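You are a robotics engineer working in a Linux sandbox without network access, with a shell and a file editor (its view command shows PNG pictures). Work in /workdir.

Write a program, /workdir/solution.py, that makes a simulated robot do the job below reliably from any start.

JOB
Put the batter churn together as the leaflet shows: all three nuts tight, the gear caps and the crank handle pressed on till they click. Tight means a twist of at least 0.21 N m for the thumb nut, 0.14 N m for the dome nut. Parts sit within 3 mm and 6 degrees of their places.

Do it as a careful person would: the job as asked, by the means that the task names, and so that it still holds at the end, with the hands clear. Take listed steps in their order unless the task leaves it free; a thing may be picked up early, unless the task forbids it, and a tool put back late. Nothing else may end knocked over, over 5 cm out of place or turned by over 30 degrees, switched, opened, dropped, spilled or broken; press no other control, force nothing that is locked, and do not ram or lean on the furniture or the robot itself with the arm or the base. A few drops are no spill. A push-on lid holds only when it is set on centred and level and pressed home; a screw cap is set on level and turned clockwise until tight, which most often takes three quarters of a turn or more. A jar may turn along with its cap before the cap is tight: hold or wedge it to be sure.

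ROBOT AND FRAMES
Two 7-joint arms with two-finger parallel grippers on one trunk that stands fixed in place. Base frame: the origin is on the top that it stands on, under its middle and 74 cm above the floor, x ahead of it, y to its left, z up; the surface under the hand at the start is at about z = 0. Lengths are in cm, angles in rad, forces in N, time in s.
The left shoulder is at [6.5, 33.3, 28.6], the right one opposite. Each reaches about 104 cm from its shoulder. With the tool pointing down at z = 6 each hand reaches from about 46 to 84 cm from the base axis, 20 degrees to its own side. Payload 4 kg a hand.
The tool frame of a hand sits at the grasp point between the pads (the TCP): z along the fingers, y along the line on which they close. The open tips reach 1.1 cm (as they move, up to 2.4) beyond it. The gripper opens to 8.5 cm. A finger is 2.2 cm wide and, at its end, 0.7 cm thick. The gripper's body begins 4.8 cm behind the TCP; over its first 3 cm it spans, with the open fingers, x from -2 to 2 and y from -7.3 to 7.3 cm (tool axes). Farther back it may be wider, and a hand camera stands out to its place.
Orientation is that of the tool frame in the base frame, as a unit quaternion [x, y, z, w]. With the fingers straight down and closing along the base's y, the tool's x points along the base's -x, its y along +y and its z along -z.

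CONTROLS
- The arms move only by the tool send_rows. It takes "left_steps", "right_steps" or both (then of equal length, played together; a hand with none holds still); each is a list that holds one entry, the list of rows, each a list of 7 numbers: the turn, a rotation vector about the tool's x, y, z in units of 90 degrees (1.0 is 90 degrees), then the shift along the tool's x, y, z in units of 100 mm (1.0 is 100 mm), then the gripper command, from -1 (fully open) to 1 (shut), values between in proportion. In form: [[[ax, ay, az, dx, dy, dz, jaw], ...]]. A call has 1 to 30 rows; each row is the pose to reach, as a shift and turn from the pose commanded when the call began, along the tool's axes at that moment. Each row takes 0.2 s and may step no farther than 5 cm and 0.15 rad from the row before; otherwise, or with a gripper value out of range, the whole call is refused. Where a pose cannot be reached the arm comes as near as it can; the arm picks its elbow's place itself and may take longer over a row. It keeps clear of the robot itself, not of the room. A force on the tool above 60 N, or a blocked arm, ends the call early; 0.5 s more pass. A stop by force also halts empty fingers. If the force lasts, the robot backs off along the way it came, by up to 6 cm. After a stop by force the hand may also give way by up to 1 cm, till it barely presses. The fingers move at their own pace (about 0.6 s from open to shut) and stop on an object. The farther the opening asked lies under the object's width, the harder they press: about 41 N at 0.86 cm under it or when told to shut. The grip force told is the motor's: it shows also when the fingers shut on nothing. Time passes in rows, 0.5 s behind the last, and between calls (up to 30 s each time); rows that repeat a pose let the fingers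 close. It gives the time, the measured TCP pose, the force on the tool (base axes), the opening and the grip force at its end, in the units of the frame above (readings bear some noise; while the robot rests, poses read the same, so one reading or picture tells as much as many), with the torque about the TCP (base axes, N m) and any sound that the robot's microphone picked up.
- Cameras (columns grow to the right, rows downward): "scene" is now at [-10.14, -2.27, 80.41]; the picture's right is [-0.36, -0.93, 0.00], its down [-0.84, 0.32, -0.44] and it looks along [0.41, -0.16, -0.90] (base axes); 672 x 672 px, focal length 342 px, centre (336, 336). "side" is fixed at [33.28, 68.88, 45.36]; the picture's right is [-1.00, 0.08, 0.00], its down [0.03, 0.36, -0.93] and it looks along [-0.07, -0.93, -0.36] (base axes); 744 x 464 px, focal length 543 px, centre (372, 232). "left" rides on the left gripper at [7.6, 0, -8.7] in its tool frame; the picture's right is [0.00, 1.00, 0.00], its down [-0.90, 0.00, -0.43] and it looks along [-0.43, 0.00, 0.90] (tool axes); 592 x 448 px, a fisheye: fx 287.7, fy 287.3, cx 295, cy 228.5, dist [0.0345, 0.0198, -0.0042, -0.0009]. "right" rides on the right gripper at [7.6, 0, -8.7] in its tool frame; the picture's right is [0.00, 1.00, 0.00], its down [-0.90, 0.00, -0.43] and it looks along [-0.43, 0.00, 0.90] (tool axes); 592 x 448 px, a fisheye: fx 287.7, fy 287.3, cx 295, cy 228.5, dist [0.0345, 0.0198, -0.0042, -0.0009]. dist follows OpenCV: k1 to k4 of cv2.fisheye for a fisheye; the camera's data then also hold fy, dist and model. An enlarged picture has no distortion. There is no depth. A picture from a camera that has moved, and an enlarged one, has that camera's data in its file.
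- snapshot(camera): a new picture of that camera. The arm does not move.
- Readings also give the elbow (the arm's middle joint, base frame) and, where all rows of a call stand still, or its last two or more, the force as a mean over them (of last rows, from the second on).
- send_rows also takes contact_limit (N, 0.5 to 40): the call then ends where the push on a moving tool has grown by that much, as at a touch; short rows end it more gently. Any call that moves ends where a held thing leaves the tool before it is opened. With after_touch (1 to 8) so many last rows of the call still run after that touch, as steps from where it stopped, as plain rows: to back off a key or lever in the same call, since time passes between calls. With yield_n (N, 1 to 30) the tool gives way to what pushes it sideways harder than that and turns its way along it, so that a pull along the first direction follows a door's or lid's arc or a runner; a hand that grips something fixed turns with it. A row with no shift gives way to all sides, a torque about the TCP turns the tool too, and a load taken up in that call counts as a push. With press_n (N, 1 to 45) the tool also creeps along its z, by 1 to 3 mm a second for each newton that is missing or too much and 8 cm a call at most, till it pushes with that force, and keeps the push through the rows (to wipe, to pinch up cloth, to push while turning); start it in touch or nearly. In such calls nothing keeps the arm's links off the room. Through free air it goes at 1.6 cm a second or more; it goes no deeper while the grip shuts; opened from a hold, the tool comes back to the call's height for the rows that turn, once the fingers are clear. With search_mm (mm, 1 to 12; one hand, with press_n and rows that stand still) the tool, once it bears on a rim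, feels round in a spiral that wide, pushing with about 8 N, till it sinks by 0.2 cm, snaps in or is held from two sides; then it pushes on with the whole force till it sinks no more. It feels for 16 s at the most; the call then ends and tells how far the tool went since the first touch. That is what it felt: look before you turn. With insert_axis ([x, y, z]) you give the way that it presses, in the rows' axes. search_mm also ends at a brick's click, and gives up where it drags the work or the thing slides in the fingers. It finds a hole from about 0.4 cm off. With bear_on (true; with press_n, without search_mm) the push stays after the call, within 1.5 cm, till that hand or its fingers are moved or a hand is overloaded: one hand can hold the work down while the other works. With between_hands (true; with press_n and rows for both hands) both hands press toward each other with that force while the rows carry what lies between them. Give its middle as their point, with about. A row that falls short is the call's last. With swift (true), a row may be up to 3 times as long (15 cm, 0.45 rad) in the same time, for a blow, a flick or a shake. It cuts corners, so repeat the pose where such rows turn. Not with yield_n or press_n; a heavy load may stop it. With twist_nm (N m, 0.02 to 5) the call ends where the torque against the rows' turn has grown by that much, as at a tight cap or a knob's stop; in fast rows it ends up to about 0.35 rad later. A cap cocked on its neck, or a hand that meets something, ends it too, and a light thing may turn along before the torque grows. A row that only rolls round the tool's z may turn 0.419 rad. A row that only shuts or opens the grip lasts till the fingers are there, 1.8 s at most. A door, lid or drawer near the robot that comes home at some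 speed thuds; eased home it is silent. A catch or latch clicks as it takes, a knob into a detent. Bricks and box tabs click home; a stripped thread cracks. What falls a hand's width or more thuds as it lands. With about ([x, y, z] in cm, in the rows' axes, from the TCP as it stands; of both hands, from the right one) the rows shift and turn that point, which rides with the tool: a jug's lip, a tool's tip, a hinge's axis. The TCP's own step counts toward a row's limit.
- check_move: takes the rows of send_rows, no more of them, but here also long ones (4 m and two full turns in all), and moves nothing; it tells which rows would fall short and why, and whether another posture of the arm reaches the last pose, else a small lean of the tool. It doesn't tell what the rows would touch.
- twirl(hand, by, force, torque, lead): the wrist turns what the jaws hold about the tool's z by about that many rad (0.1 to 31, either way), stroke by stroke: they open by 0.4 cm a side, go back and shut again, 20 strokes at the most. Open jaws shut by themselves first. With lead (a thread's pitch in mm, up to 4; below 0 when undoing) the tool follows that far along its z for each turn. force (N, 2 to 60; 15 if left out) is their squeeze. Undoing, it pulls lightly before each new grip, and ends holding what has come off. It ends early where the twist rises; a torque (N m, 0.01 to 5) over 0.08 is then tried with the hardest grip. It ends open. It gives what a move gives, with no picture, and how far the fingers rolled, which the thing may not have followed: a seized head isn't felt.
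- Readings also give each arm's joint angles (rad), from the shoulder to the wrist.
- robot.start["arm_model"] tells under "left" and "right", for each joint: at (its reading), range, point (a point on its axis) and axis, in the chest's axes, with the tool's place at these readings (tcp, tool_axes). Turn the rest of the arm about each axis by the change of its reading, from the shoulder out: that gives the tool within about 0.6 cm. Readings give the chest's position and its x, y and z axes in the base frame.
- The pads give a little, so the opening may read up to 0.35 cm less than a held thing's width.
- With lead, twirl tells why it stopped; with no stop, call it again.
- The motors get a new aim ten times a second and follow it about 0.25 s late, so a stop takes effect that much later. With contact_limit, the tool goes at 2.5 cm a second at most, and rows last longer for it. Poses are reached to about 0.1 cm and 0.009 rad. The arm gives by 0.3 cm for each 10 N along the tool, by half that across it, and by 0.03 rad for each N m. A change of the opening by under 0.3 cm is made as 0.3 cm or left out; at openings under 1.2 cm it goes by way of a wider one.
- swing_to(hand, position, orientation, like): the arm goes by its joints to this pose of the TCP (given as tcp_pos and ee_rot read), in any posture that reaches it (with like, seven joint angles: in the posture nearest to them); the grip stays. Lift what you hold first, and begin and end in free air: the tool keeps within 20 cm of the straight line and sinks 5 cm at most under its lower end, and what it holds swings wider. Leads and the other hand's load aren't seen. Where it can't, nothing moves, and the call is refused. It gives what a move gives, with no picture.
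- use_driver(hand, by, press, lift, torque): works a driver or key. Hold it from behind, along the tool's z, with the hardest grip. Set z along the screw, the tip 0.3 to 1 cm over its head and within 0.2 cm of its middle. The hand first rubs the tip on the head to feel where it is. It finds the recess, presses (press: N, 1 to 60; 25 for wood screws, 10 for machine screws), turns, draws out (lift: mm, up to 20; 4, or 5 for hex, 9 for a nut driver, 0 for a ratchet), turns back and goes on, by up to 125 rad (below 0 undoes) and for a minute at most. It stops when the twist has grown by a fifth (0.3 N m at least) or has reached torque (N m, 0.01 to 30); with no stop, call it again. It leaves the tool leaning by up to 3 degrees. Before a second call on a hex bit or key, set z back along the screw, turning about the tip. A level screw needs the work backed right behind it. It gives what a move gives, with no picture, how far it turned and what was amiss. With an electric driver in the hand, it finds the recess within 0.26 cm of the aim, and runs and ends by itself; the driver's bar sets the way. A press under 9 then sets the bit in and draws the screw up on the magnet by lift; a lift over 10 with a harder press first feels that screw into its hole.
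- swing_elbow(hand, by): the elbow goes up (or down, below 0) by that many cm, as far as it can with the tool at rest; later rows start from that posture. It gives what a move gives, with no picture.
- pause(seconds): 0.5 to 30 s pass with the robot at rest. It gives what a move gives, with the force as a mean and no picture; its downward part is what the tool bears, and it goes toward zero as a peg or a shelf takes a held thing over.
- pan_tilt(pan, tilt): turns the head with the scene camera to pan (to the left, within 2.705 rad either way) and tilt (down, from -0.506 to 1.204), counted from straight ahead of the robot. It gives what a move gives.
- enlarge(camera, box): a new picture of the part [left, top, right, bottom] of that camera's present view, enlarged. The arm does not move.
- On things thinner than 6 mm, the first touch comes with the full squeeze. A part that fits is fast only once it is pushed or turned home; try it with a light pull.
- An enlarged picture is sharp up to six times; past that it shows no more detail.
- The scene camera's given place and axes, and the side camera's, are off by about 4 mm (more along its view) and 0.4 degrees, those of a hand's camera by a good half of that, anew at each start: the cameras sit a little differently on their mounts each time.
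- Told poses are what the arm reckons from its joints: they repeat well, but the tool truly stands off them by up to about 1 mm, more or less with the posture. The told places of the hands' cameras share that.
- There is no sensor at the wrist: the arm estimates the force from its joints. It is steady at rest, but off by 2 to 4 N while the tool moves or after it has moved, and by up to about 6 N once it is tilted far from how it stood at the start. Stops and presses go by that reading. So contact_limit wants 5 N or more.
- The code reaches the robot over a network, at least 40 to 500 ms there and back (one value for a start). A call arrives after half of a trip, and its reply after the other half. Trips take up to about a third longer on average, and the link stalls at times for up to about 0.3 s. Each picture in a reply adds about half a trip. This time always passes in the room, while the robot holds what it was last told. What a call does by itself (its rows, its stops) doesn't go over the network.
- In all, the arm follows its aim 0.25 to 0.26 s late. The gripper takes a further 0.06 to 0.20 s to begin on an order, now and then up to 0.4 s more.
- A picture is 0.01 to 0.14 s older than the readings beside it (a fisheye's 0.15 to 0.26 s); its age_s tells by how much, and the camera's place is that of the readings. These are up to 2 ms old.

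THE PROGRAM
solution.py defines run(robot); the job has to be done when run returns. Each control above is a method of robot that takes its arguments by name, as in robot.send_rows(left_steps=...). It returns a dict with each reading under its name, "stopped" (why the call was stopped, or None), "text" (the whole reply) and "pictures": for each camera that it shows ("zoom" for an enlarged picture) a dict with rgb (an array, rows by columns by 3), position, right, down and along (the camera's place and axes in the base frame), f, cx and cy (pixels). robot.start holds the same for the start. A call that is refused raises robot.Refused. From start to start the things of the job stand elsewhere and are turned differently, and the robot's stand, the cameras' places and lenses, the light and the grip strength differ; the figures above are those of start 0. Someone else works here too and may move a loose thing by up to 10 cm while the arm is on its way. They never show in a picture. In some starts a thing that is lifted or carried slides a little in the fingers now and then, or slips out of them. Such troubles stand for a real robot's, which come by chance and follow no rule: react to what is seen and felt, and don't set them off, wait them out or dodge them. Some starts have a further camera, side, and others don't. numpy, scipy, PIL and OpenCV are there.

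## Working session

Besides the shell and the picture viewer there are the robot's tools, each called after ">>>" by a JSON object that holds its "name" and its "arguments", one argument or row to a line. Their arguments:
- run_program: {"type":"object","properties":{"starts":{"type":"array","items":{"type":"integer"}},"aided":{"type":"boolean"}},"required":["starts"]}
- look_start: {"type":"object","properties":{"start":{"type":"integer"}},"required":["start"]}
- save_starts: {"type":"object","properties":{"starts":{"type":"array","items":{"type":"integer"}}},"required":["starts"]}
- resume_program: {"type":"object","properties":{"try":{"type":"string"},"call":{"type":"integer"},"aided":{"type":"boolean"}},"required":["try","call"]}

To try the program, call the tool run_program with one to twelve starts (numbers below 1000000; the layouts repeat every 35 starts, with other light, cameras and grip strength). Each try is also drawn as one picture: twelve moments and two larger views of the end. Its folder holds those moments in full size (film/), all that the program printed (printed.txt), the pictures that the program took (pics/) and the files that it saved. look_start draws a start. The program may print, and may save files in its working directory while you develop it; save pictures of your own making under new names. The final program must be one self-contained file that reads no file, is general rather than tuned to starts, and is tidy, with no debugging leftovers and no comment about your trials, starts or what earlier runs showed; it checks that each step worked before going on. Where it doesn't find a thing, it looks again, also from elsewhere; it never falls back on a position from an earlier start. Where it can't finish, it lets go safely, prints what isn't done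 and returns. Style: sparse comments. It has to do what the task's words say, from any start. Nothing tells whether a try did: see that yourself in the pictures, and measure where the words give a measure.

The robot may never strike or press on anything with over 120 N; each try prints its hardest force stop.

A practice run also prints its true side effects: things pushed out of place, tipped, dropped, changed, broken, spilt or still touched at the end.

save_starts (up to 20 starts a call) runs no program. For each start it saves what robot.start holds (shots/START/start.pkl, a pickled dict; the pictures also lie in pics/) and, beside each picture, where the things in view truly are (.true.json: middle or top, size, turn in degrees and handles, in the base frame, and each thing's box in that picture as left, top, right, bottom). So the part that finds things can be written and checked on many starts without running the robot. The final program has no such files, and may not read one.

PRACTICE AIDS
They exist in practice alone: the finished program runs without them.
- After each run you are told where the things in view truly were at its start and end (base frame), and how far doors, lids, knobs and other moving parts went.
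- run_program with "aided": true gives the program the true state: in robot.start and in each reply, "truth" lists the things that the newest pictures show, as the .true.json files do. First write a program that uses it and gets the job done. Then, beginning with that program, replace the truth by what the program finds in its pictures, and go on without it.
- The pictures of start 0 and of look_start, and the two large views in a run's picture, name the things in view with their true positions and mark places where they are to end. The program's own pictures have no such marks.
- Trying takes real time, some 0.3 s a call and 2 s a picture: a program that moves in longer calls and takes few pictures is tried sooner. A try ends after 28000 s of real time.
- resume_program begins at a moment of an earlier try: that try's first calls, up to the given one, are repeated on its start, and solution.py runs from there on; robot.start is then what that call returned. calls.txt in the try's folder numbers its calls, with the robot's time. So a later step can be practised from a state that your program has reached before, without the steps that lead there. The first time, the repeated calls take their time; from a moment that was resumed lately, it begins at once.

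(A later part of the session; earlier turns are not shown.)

```bash
cd /workdir; cat src/e_world.py
```

```text
# ---------------------------------------------------------------- things

FLAT = (0.5, 0.5, 0.1, 0.004, 0.004, 0.2)
LOOSE = (0.5, 0.5, 0.5, 0.2, 0.2, 0.2)
UPRIGHT_LEANS = (0, 0.15, 0.3, 0.45, 0.6, -0.2, -0.4)
STEEP_LEANS = (0.75, 0.9, 1.1, 1.5, -0.6, -0.8, -1.1, -1.5)
LOW_LEANS = (0, 0.35, -0.35, 0.6, -0.6, 0.8, -0.8, 0.95)

Grasp = collections.namedtuple("Grasp", "pose width")


def pinch(width, lowest, lean=0.0):
    """The tool's pose on an upright part, closing along y, with the pads ending at a height."""
    side = 1 if lean >= 0 else -1
    corner = shift(-side * (1.1 - 1.15 * abs(lean)), 0, lowest) @ DOWN @ turn(Y, lean)
    return corner @ shift(side * 1.1, 0, -tip_reach(width))


def turns(count, period=2 * PI):
    return [turn(UP, k * period / count) for k in range(count)]


def rolls(axis, *angles):
    return [turn(axis, angle) for angle in angles]


class Kind:
    """What a thing looks like and how it is held.

    patch: its colour, the middle of that colour and the patch's half sizes. folds: its symmetry about z, 0 if round.
    spots: (x, y, z, radius) of what is worth a close look. hold: the width between the pads and their lowest z.
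    rests: how it is found. falls: how else it may lie, and drum how it looks then. lays: how it may be set down.
    waists: (x, z, width, closing axis) of where it can be gripped lying down.
    """

    def __init__(self, name, shape, patch, folds=0, count=1, spots=None, hold=None, leans=UPRIGHT_LEANS,
                 sides=(np.eye(4),), twins=(), rests=(np.eye(4),), outline=None, spread=FLAT, keyed=True,
                 falls=(), drum=None, lays=(np.eye(4),), waists=()):
        self.name, self.shape, self.folds, self.count, self.twins = name, shape, folds, count, twins
        self.colour, self.mark, self.size = patch[0], np.array(patch[1], float), patch[2:]
        self.rests, self.outline, self.spread, self.drum = rests, outline or shape, spread, drum
        self.falls, self.lays, self.waists = [self.grounded(fall) for fall in falls], lays, waists
        low, high = shape.cloud.min(0), shape.cloud.max(0)
        self.top, self.middle = high[2], (low + high) / 2
        self.radius = np.linalg.norm(shape.cloud - self.middle, axis=1).max()
        self.spots = np.array(spots or [(*self.middle, self.radius + 0.8)], float)
        self.hold, self.sides = hold, sides
        if hold:
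            self.usual, self.steep = self.grasps(leans), self.grasps(STEEP_LEANS)
        self.keys = folds if keyed else 0
        self.symmetries = turns(self.keys or 24)

    def grounded(self, pose):
        return shift(z=-apply(pose, self.shape.cloud)[:, 2].min()) @ pose

    def model(self, pose):
        return self.drum if self.drum and tilt_of(pose) > 0.8 else self.shape

    def levelled(self, pose):
        """The pose with a round part spun so that its y lies level."""
        return pose if self.keys or abs(pose[2, 2]) > 0.95 else along(pose[:3, 3], pose[:3, 2], UP)

    def grasps(self, leans):
        return [Grasp(side @ pinch(*self.hold, lean), self.hold[0]) for lean in leans for side in self.sides]

    def low_grasps(self, pose):
        """Grasps on the thing lying down, as deep as what it lies on allows."""
        pose, grasps = self.levelled(pose), []
        floor = apply(pose, self.shape.cloud)[:, 2].min()
        for x, z, width, axis in self.waists if tilt_of(pose) > 0.3 else ():
            point = apply(pose, (x, 0, z))
            across = np.cross(UP, pose[:3, 2]) + 0.05 * pose[:3, 1] if axis is None else pose[:3, :3] @ axis
            for way, lean in itertools.product(turns(2), LOW_LEANS if abs(across[2]) < 0.3 else ()):
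                tool = upright((*point[:2], 0), np.arctan2(-across[0], across[1])) @ way
                grasps.append(Grasp(inverse(pose) @ tool @ pinch(width, max(floor + 0.17, point[2] - 0.9), lean), width))
        return grasps


def tipped(tilt, height):
    return shift(z=height) @ turn(Y, tilt)


ANY_TILT = rolls(Y, 0.5, 1.05, PI / 2, 2.1, 2.6, PI)
FOOT = Kind("foot", foot_shape(), ("red", (0, 0, 1.2), 13, 7.5), 2, spots=[(x, 0, 11.3, 2.2) for x in (POST_X, -POST_X)])
TRAY = Kind("tray", tray_shape(), ("grey", (0, 0, 0.4), 14.5, 8.3), 2)
RACK = Kind("rack", rack_shape(), ("wood", (0, 0, 4), 12, 2.7), 1)
LEAFLET = Kind("leaflet", leaflet_shape(), ("grey", (0, 0, 0), 15, 21), 1, outline=leaflet_shape(with_front=False))
BOWL = Kind("bowl", bowl_shape(), ("grey", (0, 0, 5), 8, 7.9), hold=(0.3, 4.4), falls=rolls(Y, 0.15, 0.35),
            sides=[shift(0, 7.82, 6.3) @ turn(X, -0.12) @ shift(z=-6.3)])
BRIDGE = Kind("bridge", bridge_shape(), ("red", (0, 0, 0), 12.5, 2.7), 2, hold=(0.8, 1.1), sides=turns(12, PI),
              spots=[(9.2, 0, 0, 4.2), (-9.2, 0, 0, 4.2), (0, 0, 2.5, 5.5)], spread=LOOSE,
              rests=[shift(z=z) @ turn(X, roll) for z, roll in ((1.2, 0), (3, 0), (3, 0.3), (3, -0.3), (3, 0.55), (3, -0.55))],
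              falls=rolls(X, 1.5, -1.5, 2.04, -2.04) + rolls(Y, 0.25, -0.25, 2.68, -2.68),
              lays=rolls(X, 0, 0.5, 0.9) + rolls(Y, 0.6), waists=[(0, 3.3, 0.8, None), (0, -0.6, 5.4, Y)])
THUMB_NUT = Kind("thumb nut", thumb_nut_shape(), ("brass", (0, 0, 0.9), 1.3, 1.3), count=2, hold=(2.76, 0.2),
                 twins=turns(4, PI / 12), falls=ANY_TILT[:3], drum=drum_shape(1.36, 1.2, BRASS), lays=rolls(Y, 0, 0.4),
                 waists=[(0, 0.6, 2.76, None)])
WIPER = Kind("wiper", wiper_shape(), ("green", (0, 0, 1.4), 1.1, 1.1), 2, 2, hold=(1.6, 0.4),
             rests=[shift(z=RACKED_WIPER_Z)], outline=wiper_shape().above(-3.4), drum=wiper_shape(),
             spread=(0.5, 0.5, 0.2, 0.03, 0.03, 0.2), falls=rolls(X, 1.2, 1.48, 1.8) + rolls(Y, 1.54),
             lays=[turn(X, 1.48) @ roll for roll in rolls(UP, 0, 0.6, -0.6)],
             waists=[(0, 1.75, 1.78, X), (0, 1.75, 1.6, Y), (0, -2.3, 1.4, X), (0, -2.3, 0.38, Y)])
BEATER = Kind("beater", beater_shape() + peg_shape() + cage_shape(), ("white", (0, 0, -0.1), 1.4, 1.4), 4, 2, hold=(0.7, 1.15),
              leans=(0, -0.25, 0.25, -0.5, -0.65, -0.8, -0.95), twins=turns(9, PI / 2), outline=beater_shape(),
              spread=LOOSE, keyed=False, rests=[tipped(1.52, 1.9), tipped(1.2, 4.4), tipped(0.89, 6.6), tipped(0.1, 9.4)],
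              falls=rolls(Y, 1.9), lays=rolls(Y, 1.52, 1.1), waists=[(0, 0.1, 3.8, None), (0, -6.2, 2.7, None)])
SMALL_GEAR = Kind("small gear", small_gear_shape(), ("white", (0, 0, 1.4), 1.2, 1.2), 4, 2, hold=(2.35, 0.3),
                  sides=turns(8, PI / 2), twins=turns(4, PI / 2), falls=ANY_TILT[:3], drum=drum_shape(1.25, 1.8),
                  lays=rolls(Y, 0, 0.35), waists=[(0, 1.0, 2.4, None)])
CAP = Kind("gear cap", cap_shape(), ("black", (0, 0, 0.7), 0.9, 0.9), count=2, hold=(1.6, 0.2), falls=ANY_TILT,
           lays=rolls(Y, 0, 0.35, PI / 2), waists=[(0, 0.55, 1.6, None)])
LARGE_GEAR = Kind("large gear", large_gear_shape(), ("white", (0, 0, 2), 2.1, 2.1), 4, hold=(1.48, 3.5),
                  twins=turns(LARGE_TEETH), falls=rolls(Y, 0.4, PI / 2, 2.0), lays=rolls(Y, 0, 0.5),
                  drum=drum_shape(2.23, 1.4).cone(1.4, 3.4, 1.25, top=ANY, base=False).slab(ring(0.9, 8), 3.4, 4.5),
                  waists=[(0, 2.6, 2.5, None)])
CRANK = Kind("crank arm", crank_shape(), ("red", (3, 0, 0.8), 3.8, 1.3), 1, hold=(3.0, 0.15), sides=turns(2),
             falls=[turn(Y, 0.11) @ fall for fall in rolls(X, PI / 2, -PI / 2)] + rolls(Y, 0.25, -0.25, 2.96),
             lays=rolls(X, 0, 0.8, -0.8) + rolls(Y, 0.8, -0.8, 1.1, -1.1),
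             waists=[(2.5, 0.55, 1.1, UP), (0, 0.55, 3.0, Y), (4, 0.55, 2.35, Y)])
DOME_NUT = Kind("dome nut", dome_nut_shape(), ("white", (0, 0, 1.2), 1.2, 1.2), hold=(2.5, 0.2), falls=ANY_TILT,
                lays=rolls(Y, 0, 0.35, PI / 2), waists=[(0, 0.65, 2.5, None)])
HANDLE = Kind("crank handle", handle_shape(), ("black", (0, 0, 2), 1.3, 1.3), hold=(2.45, 1.2), falls=rolls(Y, 1.0, 1.45, 2.0, PI),
              lays=rolls(Y, 0, 1.45), waists=[(0, 2.5, 2.45, None)])
LARGE = (FOOT, TRAY, BRIDGE, BOWL)
SMALL = (WIPER, CRANK, THUMB_NUT, LARGE_GEAR, SMALL_GEAR, HANDLE, CAP, DOME_NUT, BEATER)
DECKS = {TRAY: TRAY_TOP, FOOT: FOOT_TOP, RACK: 4.0, BRIDGE: 0.0, BOWL: 0.1}


class Thing:
    def __init__(self, kind, pose, score=1.0):
        self.kind, self.pose, self.score, self.fitted = kind, pose, score, False

    @property
    def body(self):
        return self.kind.shape.moved(self.pose)

    @property
    def middle(self):
        return apply(self.pose, self.kind.middle)


class Seat:
    """A part's place on another thing, or on the table.

    entry: how far above that place the part first meets it. spots: where to look, from that place.
    ways: the turns in which it may go there. play: how far above that place it may seem to be and yet be let go.
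    sags: how it may settle once it is let go, the usual way first.
    """

    def __init__(self, host, offset, entry=0.0, spots=(), marks=None, ways=(np.eye(4),), play=None, clicks=False,
                 sags=(np.eye(4),)):
        self.host, self.offset, self.entry, self.ways, self.clicks = host, offset, entry, ways, clicks
        self.spots, self.sags, self.part = np.array(spots, float), sags, None
        self.play = play or np.clip(entry / 4, 0.3, 0.7)
        self.marks = marks or host and host.kind.shape.moved(inverse(offset))

    @property
    def pose(self):
        return self.host.pose @ self.offset if self.host else self.offset

    @property
    def axis(self):
        return self.pose[:3, 2] if self.host else UP


def recognise(kind, views, poses, reach, step, cover, spread=None):
    """The best fit of a kind of thing near any of the poses."""
    spread = spread or kind.spread
    if kind.model(poses[0]) is kind.drum:
        return locate(kind.drum, views, poses, lattice(reach, step), step, spread, cover, 4)
    fit = locate(kind.outline, views, poses, lattice(reach, step), step, spread, cover)
    if kind.twins and fit.score > 0.15:
        twins = scan(kind.shape, views, [fit.pose @ twin for twin in kind.twins], np.zeros((1, 3)), 0.05, cover)
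        fit = max((Fit(kind.shape, views, pose, spread, 0.2, cover) for pose in twins), key=lambda fit: fit.score)
    return fit


def headings(kind, pose):
    """The turns about the vertical in which a thing that lies like this looks different."""
    if tilt_of(pose) > 0.05 and pose[2, 2] > -0.999:
        reach = np.linalg.norm(apply(pose, kind.outline.cloud - kind.mark)[:, :2] - pose[:2, 3], axis=1).max()
        return np.linspace(0, 2 * PI, int(np.clip(8 * reach, 24, 60)), endpoint=False)
    return np.arange(0, 2 * PI / kind.folds, 0.2) if kind.folds else [0.0]


def spun(kind, views, pose, spread, cover):
    """The best fit of a thing that is about in place but may have turned."""
    fit = Fit(kind.shape, views, pose, spread, 0.3, cover)
    if kind.folds and kind in SMALL:
        poses = [fit.pose @ turn(UP, yaw) for yaw in np.arange(-PI / kind.folds, PI / kind.folds, 0.065)]
        fit = max(fit, locate(kind.shape, views, poses, lattice(0.08, 0.04), 0.04, spread, cover, 5), key=lambda fit: fit.score)
    return fit


class Scene:
    """Where the things and the walls are. A thing with no score is only thought to be where it last was."""
    SURE, LIKELY = 0.55, 0.4

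    def __init__(self):
        self.things, self.letdowns, self.upset = [], [], set()
        self.clutter, self.snags = MAST.cloud[:1], collections.deque(maxlen=4)
        self.right_wall = None

    def all(self, kind):
        return [thing for thing in self.things if thing.kind is kind]

    def one(self, kind):
        return next(iter(self.all(kind)), None)

    def loose(self, kind):
        return [thing for thing in self.all(kind) if thing.score and not thing.fitted]

    def lacks(self, kind, score=0.0):
        return sum(thing.score > score for thing in self.all(kind)) < kind.count

    @property
    def walls(self):
        """The x of the far wall, against which the leaflet stands, and the y of the right one."""
        leaflet = self.one(LEAFLET)
        return (leaflet.pose[0, 3] + LEAFLET_DEPTH if leaflet else 63.0), self.right_wall or -42.0

    def on_table(self, points):
        far, right = self.walls
        x, y = points[..., 0], points[..., 1]
        return (x < far + 3) & (y > (self.right_wall or -88) + 0.5) & (y < (right + 119 if self.right_wall else 88))

    def floor(self, point):
        """The height of what lies under a point."""
        heights = [0.0]
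        for thing in self.things:
            if thing.kind in DECKS and tilt_of(thing.pose) < 0.1:
                deck = DECKS[thing.kind] + thing.pose[2, 3] * (thing.fitted or thing.kind is BRIDGE)
                if (abs(apply(inverse(thing.pose), point)[:2]) < thing.kind.size).all() and point[2] > deck - 0.6:
                    heights.append(deck)
        return max(heights)

    def points(self, without):
        clouds = [apply(thing.pose, thing.kind.shape.cloud) for thing in self.things if thing not in without]
        return np.concatenate([MAST.cloud[:1], *self.snags, *clouds])

    def cover(self, without=(), near=None):
        things = [thing for thing in self.things if thing.score and thing not in without]
        if near is not None:
            things = [thing for thing in things if apart(thing.middle, near) < thing.kind.radius + 14]
        cover = Shape()
        cover.solids = [planes for thing in things for planes in thing.body.solids]
        return cover

    def note(self, kind, fit):
        """Takes in a find, unless better ones already account for its place or its kind."""
        score = fit.merit if kind in SMALL + LARGE else fit.score
        found = Thing(kind, fit.pose, score)
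        found.score *= 0.8 ** sum(thing.kind is kind and apart(thing.middle, found.middle) < 1 for thing in self.letdowns)
        near = 2.0 if kind not in (CAP, HANDLE) else 1.4
        rivals = [thing for thing in self.things if not thing.fitted and (thing.kind in SMALL) == (kind in SMALL)
                  and np.linalg.norm(thing.middle - found.middle) < near]
        if len([thing for thing in self.all(kind) if thing not in rivals]) >= kind.count:
            rivals.append(min(self.all(kind), key=lambda thing: (thing.score + thing.fitted, apart(thing.middle, found.middle))))
        if score > self.LIKELY and all(thing.score < found.score and not thing.fitted for thing in rivals):
            self.things = [thing for thing in self.things if thing not in rivals] + [found]

    def unexplained(self, chart, bare=(RACK,)):
        """The cells of a map that lie on the table and show no thing known for sure, but for some kinds."""
        points = chart.POINTS[::2, ::2]
        known = self.cover([thing for thing in self.things if thing.score < self.SURE and thing.kind in SMALL or thing.kind in bare])
        free = ~known.hides(points.reshape(-1, 3) * (1, 1, 0.6), chart.view.eye, -0.3).reshape(points.shape[:2])
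        free &= self.on_table(points)
        return cv2.resize(free.astype(np.uint8), chart.valid.shape[::-1], interpolation=cv2.INTER_NEAREST) > 0

    def guesses(self, kind, patch, eye, rests):
        """Poses in which a kind of thing would show as this patch."""
        def sighted(z):
            return eye + (patch[:3, 3] - eye) * (z - eye[2]) / (patch[2, 3] - eye[2])

        floors = {self.floor(sighted(z + 0.5)) for z in ((0, 1.2, 4, BRIDGE_TOP) if kind in self.upset else (0,))}
        poses = []
        for rest, floor in itertools.product(rests, floors if kind in SMALL and rests is not WIPER.rests else [0.0]):
            yaws = headings(kind, rest)
            if kind.size[0] > 1.5 * kind.size[1]:
                yaws = [yaw_of(patch) + k * PI + swing for k in range(2 // kind.folds) for swing in (-0.06, 0, 0.06)]
            for yaw in yaws:
                pose = upright((0, 0, floor), yaw) @ rest
                mark = apply(pose, kind.mark)
                poses.append(frame(sighted(mark[2]) - mark) @ pose)
        return poses

    def doubt(self, kind, pose):
        """How much it tells against a pose that a fallen thing would reach into what it lies on."""
        points = apply(pose, kind.shape.cloud)
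        lowest = points[points[:, 2].argmin()]
        return 0.4 * max(0, self.floor(lowest + UP) - lowest[2] - 0.2) * (tilt_of(pose) > 0.8)

    def any_way(self, kind, views, guesses, reach, step, cover):
        """The best fit of a thing as it rests or, if such things have fallen, in whatever way it lies clearly better."""
        fit = recognise(kind, views, guesses(kind.rests), reach, step, cover)
        others = [recognise(kind, views, guesses([fall]), reach, step, cover, LOOSE) for fall in kind.falls if kind in self.upset]
        return max([fit] + others, key=lambda other: other.merit + (0.06 if other is fit else -self.doubt(kind, other.pose)))

    def identify(self, kind, patch, eye, views, cover):
        reach, step = (1.0, 0.25) if kind in SMALL else (2.5, 0.5)
        return self.any_way(kind, views, lambda rests: self.guesses(kind, patch, eye, rests), reach, step, cover)

    def refine(self, thing, views, pose, cover):
        """A thing's pose in views from two sides: flat on what it stands on, unless it clearly lies otherwise."""
        kind, middle = thing.kind, apply(pose, thing.kind.middle)
        fits = [(0.0, Fit(kind.model(pose), views, pose, LOOSE, 0.3, cover))]
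        racked = kind is WIPER and abs(pose[2, 3] - RACKED_WIPER_Z) < 0.35
        if (racked or kind.spread is FLAT) and tilt_of(pose) < 0.3:
            height = RACKED_WIPER_Z if racked else thing.pose[2, 3] if thing.fitted else self.floor(middle)
            prior = upright((*pose[:2, 3], height), yaw_of(pose))
            fits.append((0.08, Fit(kind.shape, views, pose, FLAT, 0.3, cover, prior)))
        if kind in self.upset and kind in SMALL and not thing.fitted:
            def guesses(rests):
                ways = [turn(UP, yaw) @ rest for rest in rests for yaw in headings(kind, rest)]
                return [frame(middle - apply(way, kind.middle)) @ way for way in ways]

            fits.append((-0.05, self.any_way(kind, views, guesses, 0.4, 0.2, cover)))
        if max(fit.score for _, fit in fits) < self.SURE:
            leans = [pose @ turn(heading(k * PI / 3), 0.15) for k in range(6)]
            fits.append((-0.05, recognise(kind, views, [pose] + leans, 0.6, 0.2, cover, LOOSE)))
        return max(fits, key=lambda fit: fit[0] + fit[1].score - self.doubt(kind, fit[1].pose))[1]

    def find_large(self, chart, views):
        self.right_wall = self.right_wall or chart.right_edge()
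        if self.lacks(LEAFLET, self.SURE):
            poses = [upright((x, y, 0), yaw) for x in (42, 55) for y in range(-40, 41, 10) for yaw in (-0.08, -0.04, 0, 0.04, 0.08)]
            fit = locate(LEAFLET.shape, views, poses, lattice(7, 0.7), 0.7, FLAT, keep=5)
            fit.score = min(fit.score, Fit(LEAFLET.outline, views, fit.pose, (0.1, 0.3, 0.05, 0.002, 0.002, 0.005), 0.5).score)
            dbg('  leaflet', fit.pose[:2, 3], round(fit.score, 2), fit.count)
            if fit.count > 55:
                self.note(LEAFLET, fit)
        for kind in LARGE:
            for thing in self.loose(kind) if len(views) > 1 else ():
                fit = recognise(kind, views, [thing.pose], 0.8, 0.4, self.cover([thing]), LOOSE if kind in self.upset else None)
                thing.pose, thing.score = fit.pose if fit.score > self.LIKELY else thing.pose, fit.merit
            if self.lacks(kind, self.SURE):
                cover, bare = self.cover(self.all(kind)), (RACK, kind)
                for patch in chart.patches(kind.colour, *kind.size, self.unexplained(chart, bare))[:3]:
                    fit = self.identify(kind, patch, chart.view.eye, views, cover)
                    dbg('  large', kind.name, patch[:2, 3], round(fit.score, 2), fit.count)
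                    if fit.count > 45:
                        self.note(kind, fit)
        if self.loose(BRIDGE) and len(self.clutter) == 1:
            around = lattice(16, 2)
            self.clutter = around[np.linalg.norm(around, axis=1) < 16.5] + self.one(BRIDGE).middle * (1, 1, 0)

    def find_rack(self, view):
        """Finds the rack from a wiper that stands in it, and with it the other wiper."""
        poses = [upright(wiper.pose[:3, 3] * (1, 1, 0), yaw_of(wiper.pose) + flip + swing) @ shift(-slot)
                 for wiper in self.loose(WIPER) for flip in (0, PI) for swing in (-0.1, 0, 0.1) for slot in (4.85, 10.35)]
        poses += [rack.pose for rack in self.all(RACK)]
        if poses:
            self.note(RACK, recognise(RACK, [view], poses, 1.0, 0.5, self.cover(self.all(RACK))))

    def find_small(self, chart, hand):
        view, close_ups = chart.view, []
        chart.tray = (abs(apply(inverse(self.one(TRAY).pose), chart.POINTS)[..., :2]) < np.add(TRAY.size, 0.2)).all(-1)
        for kind in SMALL:
            patches = []
            for bare in ((RACK,), (RACK, FOOT, BRIDGE))[:self.lacks(kind, self.SURE) * (1 + (kind in self.upset))]:
                found = chart.patches(kind.colour, *kind.size, self.unexplained(chart, bare))
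                patches += [patch for patch in found if np.linalg.norm(patch[:3, 3] - view.eye) < 68
                            and all(apart(patch[:3, 3], other[:3, 3]) > 0.5 for other in patches)][:kind.count + 7]
            for patch in patches:
                ball = patch[:3, 3] + kind.radius * np.r_[np.eye(3), -np.eye(3)] * (1, 1, 0)
                close_up = next((other for other in close_ups if other.shows(ball).all()), None)
                if close_up is None:
                    close_up = hand.look(patch[:3, 3], kind.radius * (1.5 if kind is WIPER in self.upset else 1) + 3)
                    close_ups.append(close_up)
                cover = self.cover([thing for thing in self.things if thing.kind in SMALL], patch[:3, 3])
                fit = self.identify(kind, patch, view.eye, [close_up], cover)
                dbg('  small', kind.name, patch[:2, 3], round(fit.score, 2), fit.count, round(tilt_of(fit.pose), 2), round(fit.weakest, 2))
                self.note(kind, fit)
                if not self.lacks(kind, self.SURE):
                    break
            if kind is WIPER and self.lacks(RACK):
                self.find_rack(view)
```

```bash
cd /workdir; cat src/g_robot.py src/i_run.py
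```

```text
# ---------------------------------------------------------------- getting about and looking round

TABLE = np.array(list(itertools.product(np.arange(6.0, 72, 4), np.arange(-86, 88, 4), [0])))


class Worker:
    def __init__(self, robot):
        self.robot, readings = robot, dict(robot.start)
        self.left, self.right = self.hands = [Hand(robot, side, readings) for side in ("left", "right")]
        self.left.other, self.right.other = self.right, self.left
        self.scene = Scene()
        self.failures, self.knocks, self.dice = 0, 0, np.random.default_rng(0)

    def chance(self):
        """A random cost, so that a step that has failed is next tried in another way."""
        return 0.4 * min(self.failures, 3) * self.dice.random()

    def travel(self, hand, target):
        goal = hand.linkage.solve(target)
        if goal is None:
            raise Trouble("a pose is out of reach")
        for stop in Space(self.scene, hand).route(hand.joints, goal, hand.opening, hand.load_points, self.dice):
            start, done = hand.joints, 0.0
            stride = 1 / (int(abs(stop - start)[:6].max() / 1.1) + 1)
            while done < 0.999:
                joints = start + (stop - start) * (done + stride)
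                if hand.swing(target if stop is goal and done + stride > 0.999 else hand.linkage.forward(joints)[0], joints):
                    done += stride
                elif stride < 0.05:
                    raise Trouble("the arm finds no way")
                else:
                    stride /= 2

    def parking(self, hand):
        """The pose, as far out as the wall lets it, in which an arm waits."""
        outward = 1 if hand is self.left else -1
        space = Space(self.scene, hand)
        for angle in np.arange(1.2, -0.4, -0.15) * outward:
            pose = upright(hand.linkage.shoulder * (1, 1, 0) + 25 * heading(angle) + 35 * UP, angle) @ DOWN
            corners = apply(pose, [(x, y, -8) for x in (-6, 10) for y in (-7.3, 7.3)])
            if space.to_room(corners).min() > 3:
                break
        return pose

    def space_alone(self, hand, without=()):
        """What an arm has to keep clear of once the other is parked."""
        return Space(self.scene, hand, without, hand.other.linkage.solve(self.parking(hand.other)))

    def park(self, hand):
        pose = self.parking(hand)
        if np.linalg.norm(hand.pose[:3, 3] - pose[:3, 3]) > 2:
            self.travel(hand, pose)

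    def draw_back(self):
        """Brings the right elbow away from the wall and both hands out from under the shelf, without rising."""
        if self.right.read("elbow")[1] < self.right.linkage.shoulder[1] - 2:
            self.right.call("swing_elbow", hand="right", by=15)
        for hand in self.hands:
            if hand.pose[0, 3] > 33:
                hand.move(shift(32 - hand.pose[0, 3]) @ hand.pose)

    def vantages(self):
        """Poses over the table, and how clearly each of its spots shows from there."""
        fingers, eye = finger_shape(8.5), MOUNT[:3, 3]
        for hand, radius, angle, roll, z in itertools.product(self.hands, (28, 35, 43), np.arange(-1.8, 1.9, 0.3),
                                                              (0, 1.2, -1.2, 2.3, -2.3), (34, 28)):
            base = hand.linkage.shoulder * (1, 1, 0)
            pose = upright(base + radius * heading(angle) + z * UP, angle + roll) @ DOWN @ turn(Y, 0.2)
            if hand.linkage.solve(pose) is not None:
                local = apply(inverse(pose), TABLE)
                seen = hand.lens.shows(local, 25) & ~fingers.hides(local, eye, -0.3)
                yield hand, pose, seen * ramp(np.linalg.norm(local - eye, axis=1), 80, 38)

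    def lookouts(self, place=None):
        """Poses that each show the most of what has been seen least, above all round a place or else the tray."""
        options, seen = list(self.vantages()), np.zeros(len(TABLE))
        for _ in range(9):
            tray, worth = self.scene.one(TRAY), self.scene.on_table(TABLE) * 0.3 ** seen
            if place is not None or tray:
                distance = np.linalg.norm((TABLE - (tray.middle if place is None else place))[:, :2], axis=1)
                worth *= 1 + (8 if place is None else 40) * np.exp(-0.5 * (distance / 11) ** 2)
            options.sort(key=lambda option: -worth @ option[2] / (150 + apart(option[0].pose[:3, 3], option[1][:3, 3])))
            spaces = {hand: self.space_alone(hand) for hand in self.hands}
            hand, pose, clarity = next((option for option in options if spaces[option[0]].reach(option[1], 8.5)[1] > 1.5), [None] * 3)
            if not hand:
                return
            self.park(hand.other)
            self.travel(hand, pose)
            if hand.opening < 8 and not hand.load:
                hand.open(8.5)
            yield hand
            seen += clarity
            options = [option for option in options if apart(apply(option[1], MOUNT[:3, 3]), apply(pose, MOUNT[:3, 3])) > 8]

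    def explore(self, kind, place=None):
        """Looks over the table from one place after another till all things are known, or at least one of this kind."""
        views, scene = [], self.scene
        if kind.falls:
            scene.upset.add(kind)
        for hand in self.lookouts(place):
            views.append(hand.glance())
            chart = Map(views[-1])
            scene.find_large(chart, views)
            if scene.one(TRAY):
                scene.find_small(chart, hand)
            lacking = [other for other in (*LARGE, *SMALL, LEAFLET) if scene.lacks(other, Scene.SURE if len(views) < 4 else 0.3)]
            dbg('vantage', len(views), hand.side, hand.pose[:3, 3], 'lacking', [k.name for k in lacking])
            if scene.right_wall and not lacking and len(views) > (kind in LARGE):
                break
        if _seen: report(scene, [u for v in _seen.values() for u in v], kind)
        if not scene.loose(kind):
            raise Trouble(f"no {kind.name} is to be seen")

    def search(self, lost, around=14):
        """Finds a lost thing anew, and the loose things round it."""
        self.scene.things = [thing for thing in self.scene.things if thing is not lost]
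        for thing in self.scene.things:
            if not thing.fitted and thing.kind is not LEAFLET and apart(thing.middle, lost.middle) < around + thing.kind.radius:
                thing.score = 0.0
        self.explore(lost.kind, lost.middle)

    def calibrate(self, hand):
        """Finds how the camera sits on the hand, by turning the hand over the foot."""
        self.park(hand.other)
        foot, base = self.scene.one(FOOT), hand.linkage.shoulder * (1, 1, 0)
        out = foot.pose[:3, 3] - base
        place = base + unit(out) * np.clip(np.linalg.norm(out), 26, 58) + 25 * UP
        bearing, aside = np.arctan2(out[1], out[0]), np.cross(UP, unit(out))
        stations = []
        for roll, step in ((-2.2, 0), (-0.75, 0), (0.75, 0), (2.2, 0), (1.6, 7)):
            poses = [upright(place + side * step * aside, bearing + roll) @ DOWN for side in (1, -1)]
            self.travel(hand, max(poses, key=lambda pose: Space(self.scene, hand).reach(pose, hand.opening)[1]))
            views = [hand.glance()]
            coarse = recognise(FOOT, views, [foot.pose], 1.2, 0.3, self.scene.cover([foot]))
            if coarse.score < 0.3:
                raise Lost(foot, "is not where it was")
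            views += hand.inspect(coarse.pose, FOOT.spots)
            fit = locate(FOOT.shape, views, [coarse.pose], lattice(0.4, 0.1, np.eye(3)), 0.1, (0.5, 0.5, 0.5, 0.01, 0.01, 0.02))
            stations += [(view, fit.pose) for view in views]
        values, start = np.zeros(12), upright(foot.pose[:3, 3] * (1, 1, 0), yaw_of(foot.pose))
        spread = np.array([0.3] * 3 + [0.006] * 3 + [1, 1, 0.005, 0.002, 0.002, 0.05])
        for softness in (3, 1.5, 1):
            found = [matches(FOOT.shape, view, pose, 3 + softness) for view, pose in stations]

            def misses(values):
                camera, placed = MOUNT @ twist(values[:6]), start @ twist(values[6:])
                return np.concatenate([((view.pixels(apply(inverse(view.tool @ camera) @ placed, points)) - uv) * normal).sum(1)
                                       for (view, _), (points, uv, normal, _) in zip(stations, found)])

            weight = np.concatenate([match[3] for match in found])
            values = solve(misses, values, spread, weight, softness, 6)
            for view, _ in stations:
                view.pose = view.tool @ MOUNT @ twist(values[:6])
            stations = [(view, start @ twist(values[6:])) for view, _ in stations]
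        quality = Fit(FOOT.shape, [view for view, _ in stations], stations[0][1], FLAT, 0.1).score
        dbg('calib', hand.side, values[:3], values[3:6] * 1000, 'foot', stations[0][1][:3, 3], 'med', np.median(abs(misses(values))).round(2), 'q', round(quality, 2))
        if quality < 0.5:
            raise Trouble("the views of the foot do not agree")
        hand.mount = MOUNT @ twist(values[:6])
        foot.pose = upright(stations[0][1][:3, 3], yaw_of(stations[0][1]))


# ---------------------------------------------------------------- the job

TRIES, KNOCKS = 12, 3
THREAD_PITCH_MM = 1.5


class Assembler(Handler):
    def clear_hands(self, keep=False):
        """After a mishap: gets the fingers out of the things, and puts down what is held unless it is to be kept."""
        for hand in self.hands:
            if hand.way_back:
                self.back_off(hand)
            if hand.load:
                self.lift(hand, 0)
                if not keep:
                    thing = hand.load
                    self.set_down(hand)
                    thing.score = 0.0

    def persist(self, step, *arguments):
        """Does a step, setting things right and trying again when it goes wrong."""
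        lost = None
        self.scene.snags.clear()
        for self.failures in range(TRIES):
            try:
                if self.failures:
                    self.clear_hands(keep=self.failures % 3 > 0 and (not lost or lost.fitted))
                if lost and not lost.fitted:
                    self.search(lost)
                elif lost:
                    self.find_churn()
                lost = None
                return step(*arguments)
            except (Trouble, self.robot.Refused) as trouble:
                print(f"Setting right: {trouble}.")
                dbg('TROUBLE', trouble)
                lost = trouble.thing if isinstance(trouble, Lost) else lost
                self.scene.snags.append(trouble.points if isinstance(trouble, Blocked) else np.zeros((0, 3)))
                self.knocks += isinstance(trouble, Blocked)
                if isinstance(trouble, Blocked) and self.knocks > KNOCKS:
                    raise
        raise Trouble(f"it went wrong {TRIES} times")

    def grip_plan(self, part, grasps):
        plan = Planner(self, part).plan(part.pose, None, grasps)
        if not plan:
            raise Trouble(f"no hand reaches the {part.kind.name}")
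        dbg('===== at', part.kind.name, plan.hand.side, round(plan.cost, 2))
        return plan

    def square_up(self, wiper, seat):
        """Sees that a wiper stands square in its slot; shutting the fingers on it sets it right."""
        for _ in range(3):
            plan = self.grip_plan(wiper, WIPER.usual)
            self.sight(plan)
            squared = matched(seat.pose, wiper.pose, 2)
            askew, wiper.pose = abs(yaw_of(inverse(squared) @ wiper.pose)), squared
            dbg('askew', round(askew, 3))
            if askew < 0.06:
                return
            self.enclose(plan, squared @ plan.grasp)
            plan.hand.open(plan.width - 0.4)
            self.back_off(plan.hand)
        raise Trouble("a wiper stays askew")

    def wind(self, crank, handle, bridge):
        """Turns the crank by its handle till it stands along the bridge."""
        for _ in range(5):
            plan = self.grip_plan(handle, HANDLE.usual)
            hand, tool = plan.hand, self.sight(plan)
            reach = apply(inverse(bridge.pose), handle.pose[:3, 3])
            askew = wrap(np.arctan2(reach[1], reach[0]), PI)
            dbg('wind', round(askew, 3), reach)
            if abs(askew) < 0.06:
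                return
            self.enclose(plan, tool)
            hand.open(plan.width - 0.3)
            step = bridge.pose @ turn(UP, np.clip(-askew, -0.6, 0.6) / 5) @ inverse(bridge.pose)
            for _ in range(5):
                crank.pose, handle.pose = step @ crank.pose, step @ handle.pose
                tool = frame(apply(step, tool[:3, 3]), tool[:3, :3])
                hand.way_back = backed(HANDLE, handle.pose, tool), released(plan.width)
                hand.move(tool, 0.3)
            self.back_off(hand)
        raise Trouble("the crank stays askew")

    def tighten(self, nut, height, torque):
        """Runs a nut down its thread to that height and tightens it."""
        kind, place = nut.kind, nut.pose
        plan = self.grip_plan(nut, kind.grasps((0,)))
        hand, tool = plan.hand, raised(self.sight(plan), 0.25)
        self.enclose(plan, tool)
        lowest = tool[2, 3] - nut.pose[2, 3] + height
        tight, rolled = False, 0.0
        while not tight and rolled < 55:
            reply = hand.call("twirl", hand=hand.side, by=31, force=15, torque=torque, lead=THREAD_PITCH_MM)
            tight, rolled = "torque asked" in (reply["stopped"] or ""), rolled + max(reply.get("fingers rolled", 0), 5)
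            if reply["stopped"] and not tight:
                break
            if not tight and hand.pose[2, 3] < lowest:
                hand.move(raised(hand.pose, lowest - hand.pose[2, 3] + 0.1))
        hand.way_back = raised(hand.aim, 2.5), 0
        self.back_off(hand)
        seated = upright((*nut.pose[:2, 3], height), yaw_of(nut.pose))
        tries = [raised(seated, z) @ twin for z in np.arange(0, 1, 0.1) for twin in kind.twins or [np.eye(4)]]
        fit = locate(kind.shape, hand.inspect(seated, kind.spots), tries, np.zeros((1, 3)), 0.08,
                     (0.03, 0.03, 0.2, 0.01, 0.01, 0.1), self.scene.cover([nut]))
        dbg('tightened', tight, round(rolled, 1), round(fit.score, 2), (fit.pose - seated)[:3, 3] * 10)
        nut.pose = upright((*place[:2, 3], max(height, fit.pose[2, 3])), yaw_of(fit.pose))
        if not tight or fit.score > 0.33 and fit.pose[2, 3] > height + HOME:
            raise Trouble(f"the {kind.name} is not tight on its seat")

    def fasten(self, kind, seat, height, torque):
        nut = seat.part or self.fit(kind, seat)
        try:
            self.tighten(nut, height, torque)
        except Lost as lost:
            if lost.thing is nut:
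                nut.fitted, seat.part = False, None
            raise

    def put(self, kind, host, offset, entry, spots, **options):
        part = self.persist(self.fit, kind, Seat(host, offset, entry, spots, **options))
        checkpoint(self, kind.name.replace(' ', '') + str(sum(t.fitted for t in self.scene.all(kind))))
        return part

    def screw_on(self, kind, bridge, x, z, thread, marks, torque):
        seat = Seat(bridge, shift(x, 0, z + thread), 0.35, [(0, 0, -0.2, 1.8)], marks.moved(shift(z=-thread)), play=0.17)
        self.persist(self.fasten, kind, seat, bridge.pose[2, 3] + z, torque)
        checkpoint(self, 'tight' + str(sum(t.fitted for t in self.scene.all(kind))) + kind.name[0])

    def assemble(self):
        """Follows the leaflet, telling each step when it is done."""
        self.persist(self.draw_back)
        self.persist(self.explore, FOOT)
        for hand in (self.right, self.left):
            self.persist(self.calibrate, hand)
        foot = self.scene.one(FOOT)
        foot.fitted = True
        checkpoint(self, 'calib')
        yield "foot"
        self.put(BOWL, foot, shift(z=BOWL_Z), 1.0, FOOT.spots - (0, 0, BOWL_Z, 0))
        yield "bowl"
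        bridge = self.put(BRIDGE, foot, shift(z=BRIDGE_TOP), 2.3, FOOT.spots - (0, 0, BRIDGE_TOP, 0))
        yield "bridge"
        for x in (POST_X, -POST_X):
            self.screw_on(THUMB_NUT, bridge, x, 0, 0.8, stud_shape(), 0.3)
        yield "thumb nuts"
        slots = [shift(x) for x in (SLOT_X + 0.04, -SLOT_X - 0.04)]
        wipers = [self.put(WIPER, bridge, slot, 7.2, [(0, 0, 0, 3)]) for slot in slots]
        yield "wipers"
        beaters = [self.put(BEATER, bridge, shift(x), 8.85, [(0, 0, 0, 3.2)]) for x in (BEATER_X, -BEATER_X)]
        yield "beaters"
        for beater in beaters:
            self.put(SMALL_GEAR, beater, shift(z=GEAR_Z), 2.45, [(0, 0, 1.2, 2.8)])
        yield "small gears"
        for beater in beaters:
            self.put(CAP, beater, shift(z=CAP_Z), 0.65, [(0, 0, 0.3, 1.8)], clicks=True)
        for wiper, slot in zip(wipers, slots):
            self.persist(self.square_up, wiper, Seat(bridge, slot))
        yield "gear caps"
        gear = self.put(LARGE_GEAR, bridge, shift(z=GEAR_Z), 5.5, [(0, 0, 4.5, 2.5), (0, 0, 0, 2.5)])
        yield "large gear"
        lengthwise = [way for way in turns(4) if abs((inverse(bridge.pose) @ gear.pose @ way)[0, 0]) > 0.7]
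        droops = [shift(1.25) @ droop @ shift(-1.25) for droop in rolls(Y, 0.07, 0, 0.13, 0.2)]
        crank = self.put(CRANK, gear, shift(z=CRANK_Z - GEAR_Z), 2.1, [(0, 0, 0.5, 3.2)], ways=lengthwise, sags=droops)
        yield "crank arm"
        self.screw_on(DOME_NUT, bridge, 0, DOME_Z, 0.6, spindle_tip_shape(), 0.2)
        yield "dome nut"
        handle = self.put(HANDLE, crank, shift(CRANK_REACH, 0, CRANK_THICK), 1.4, [(0, 0, 1.2, 1.6)],
                          marks=crank_pin_shape(), clicks=True)
        self.persist(self.wind, crank, handle, bridge)
        yield "crank handle"

    def withdraw(self):
        self.persist(self.clear_hands)
        for hand in self.hands:
            self.persist(self.park, hand)


STEPS = ["foot", "bowl", "bridge", "thumb nuts", "wipers", "beaters", "small gears", "gear caps", "large gear",
         "crank arm", "dome nut", "crank handle"]


def run(robot):
    assembler, done = Assembler(robot), []
    try:
        for step in assembler.assemble():
            done.append(step)
        print("The churn is assembled.")
    except Trouble as trouble:
        print(f"Stopped, as {trouble}. Not done: {', '.join(step for step in STEPS if step not in done)}.")
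    try:
        assembler.withdraw()
    except Trouble:
        print("The hands could not be parked.")
```

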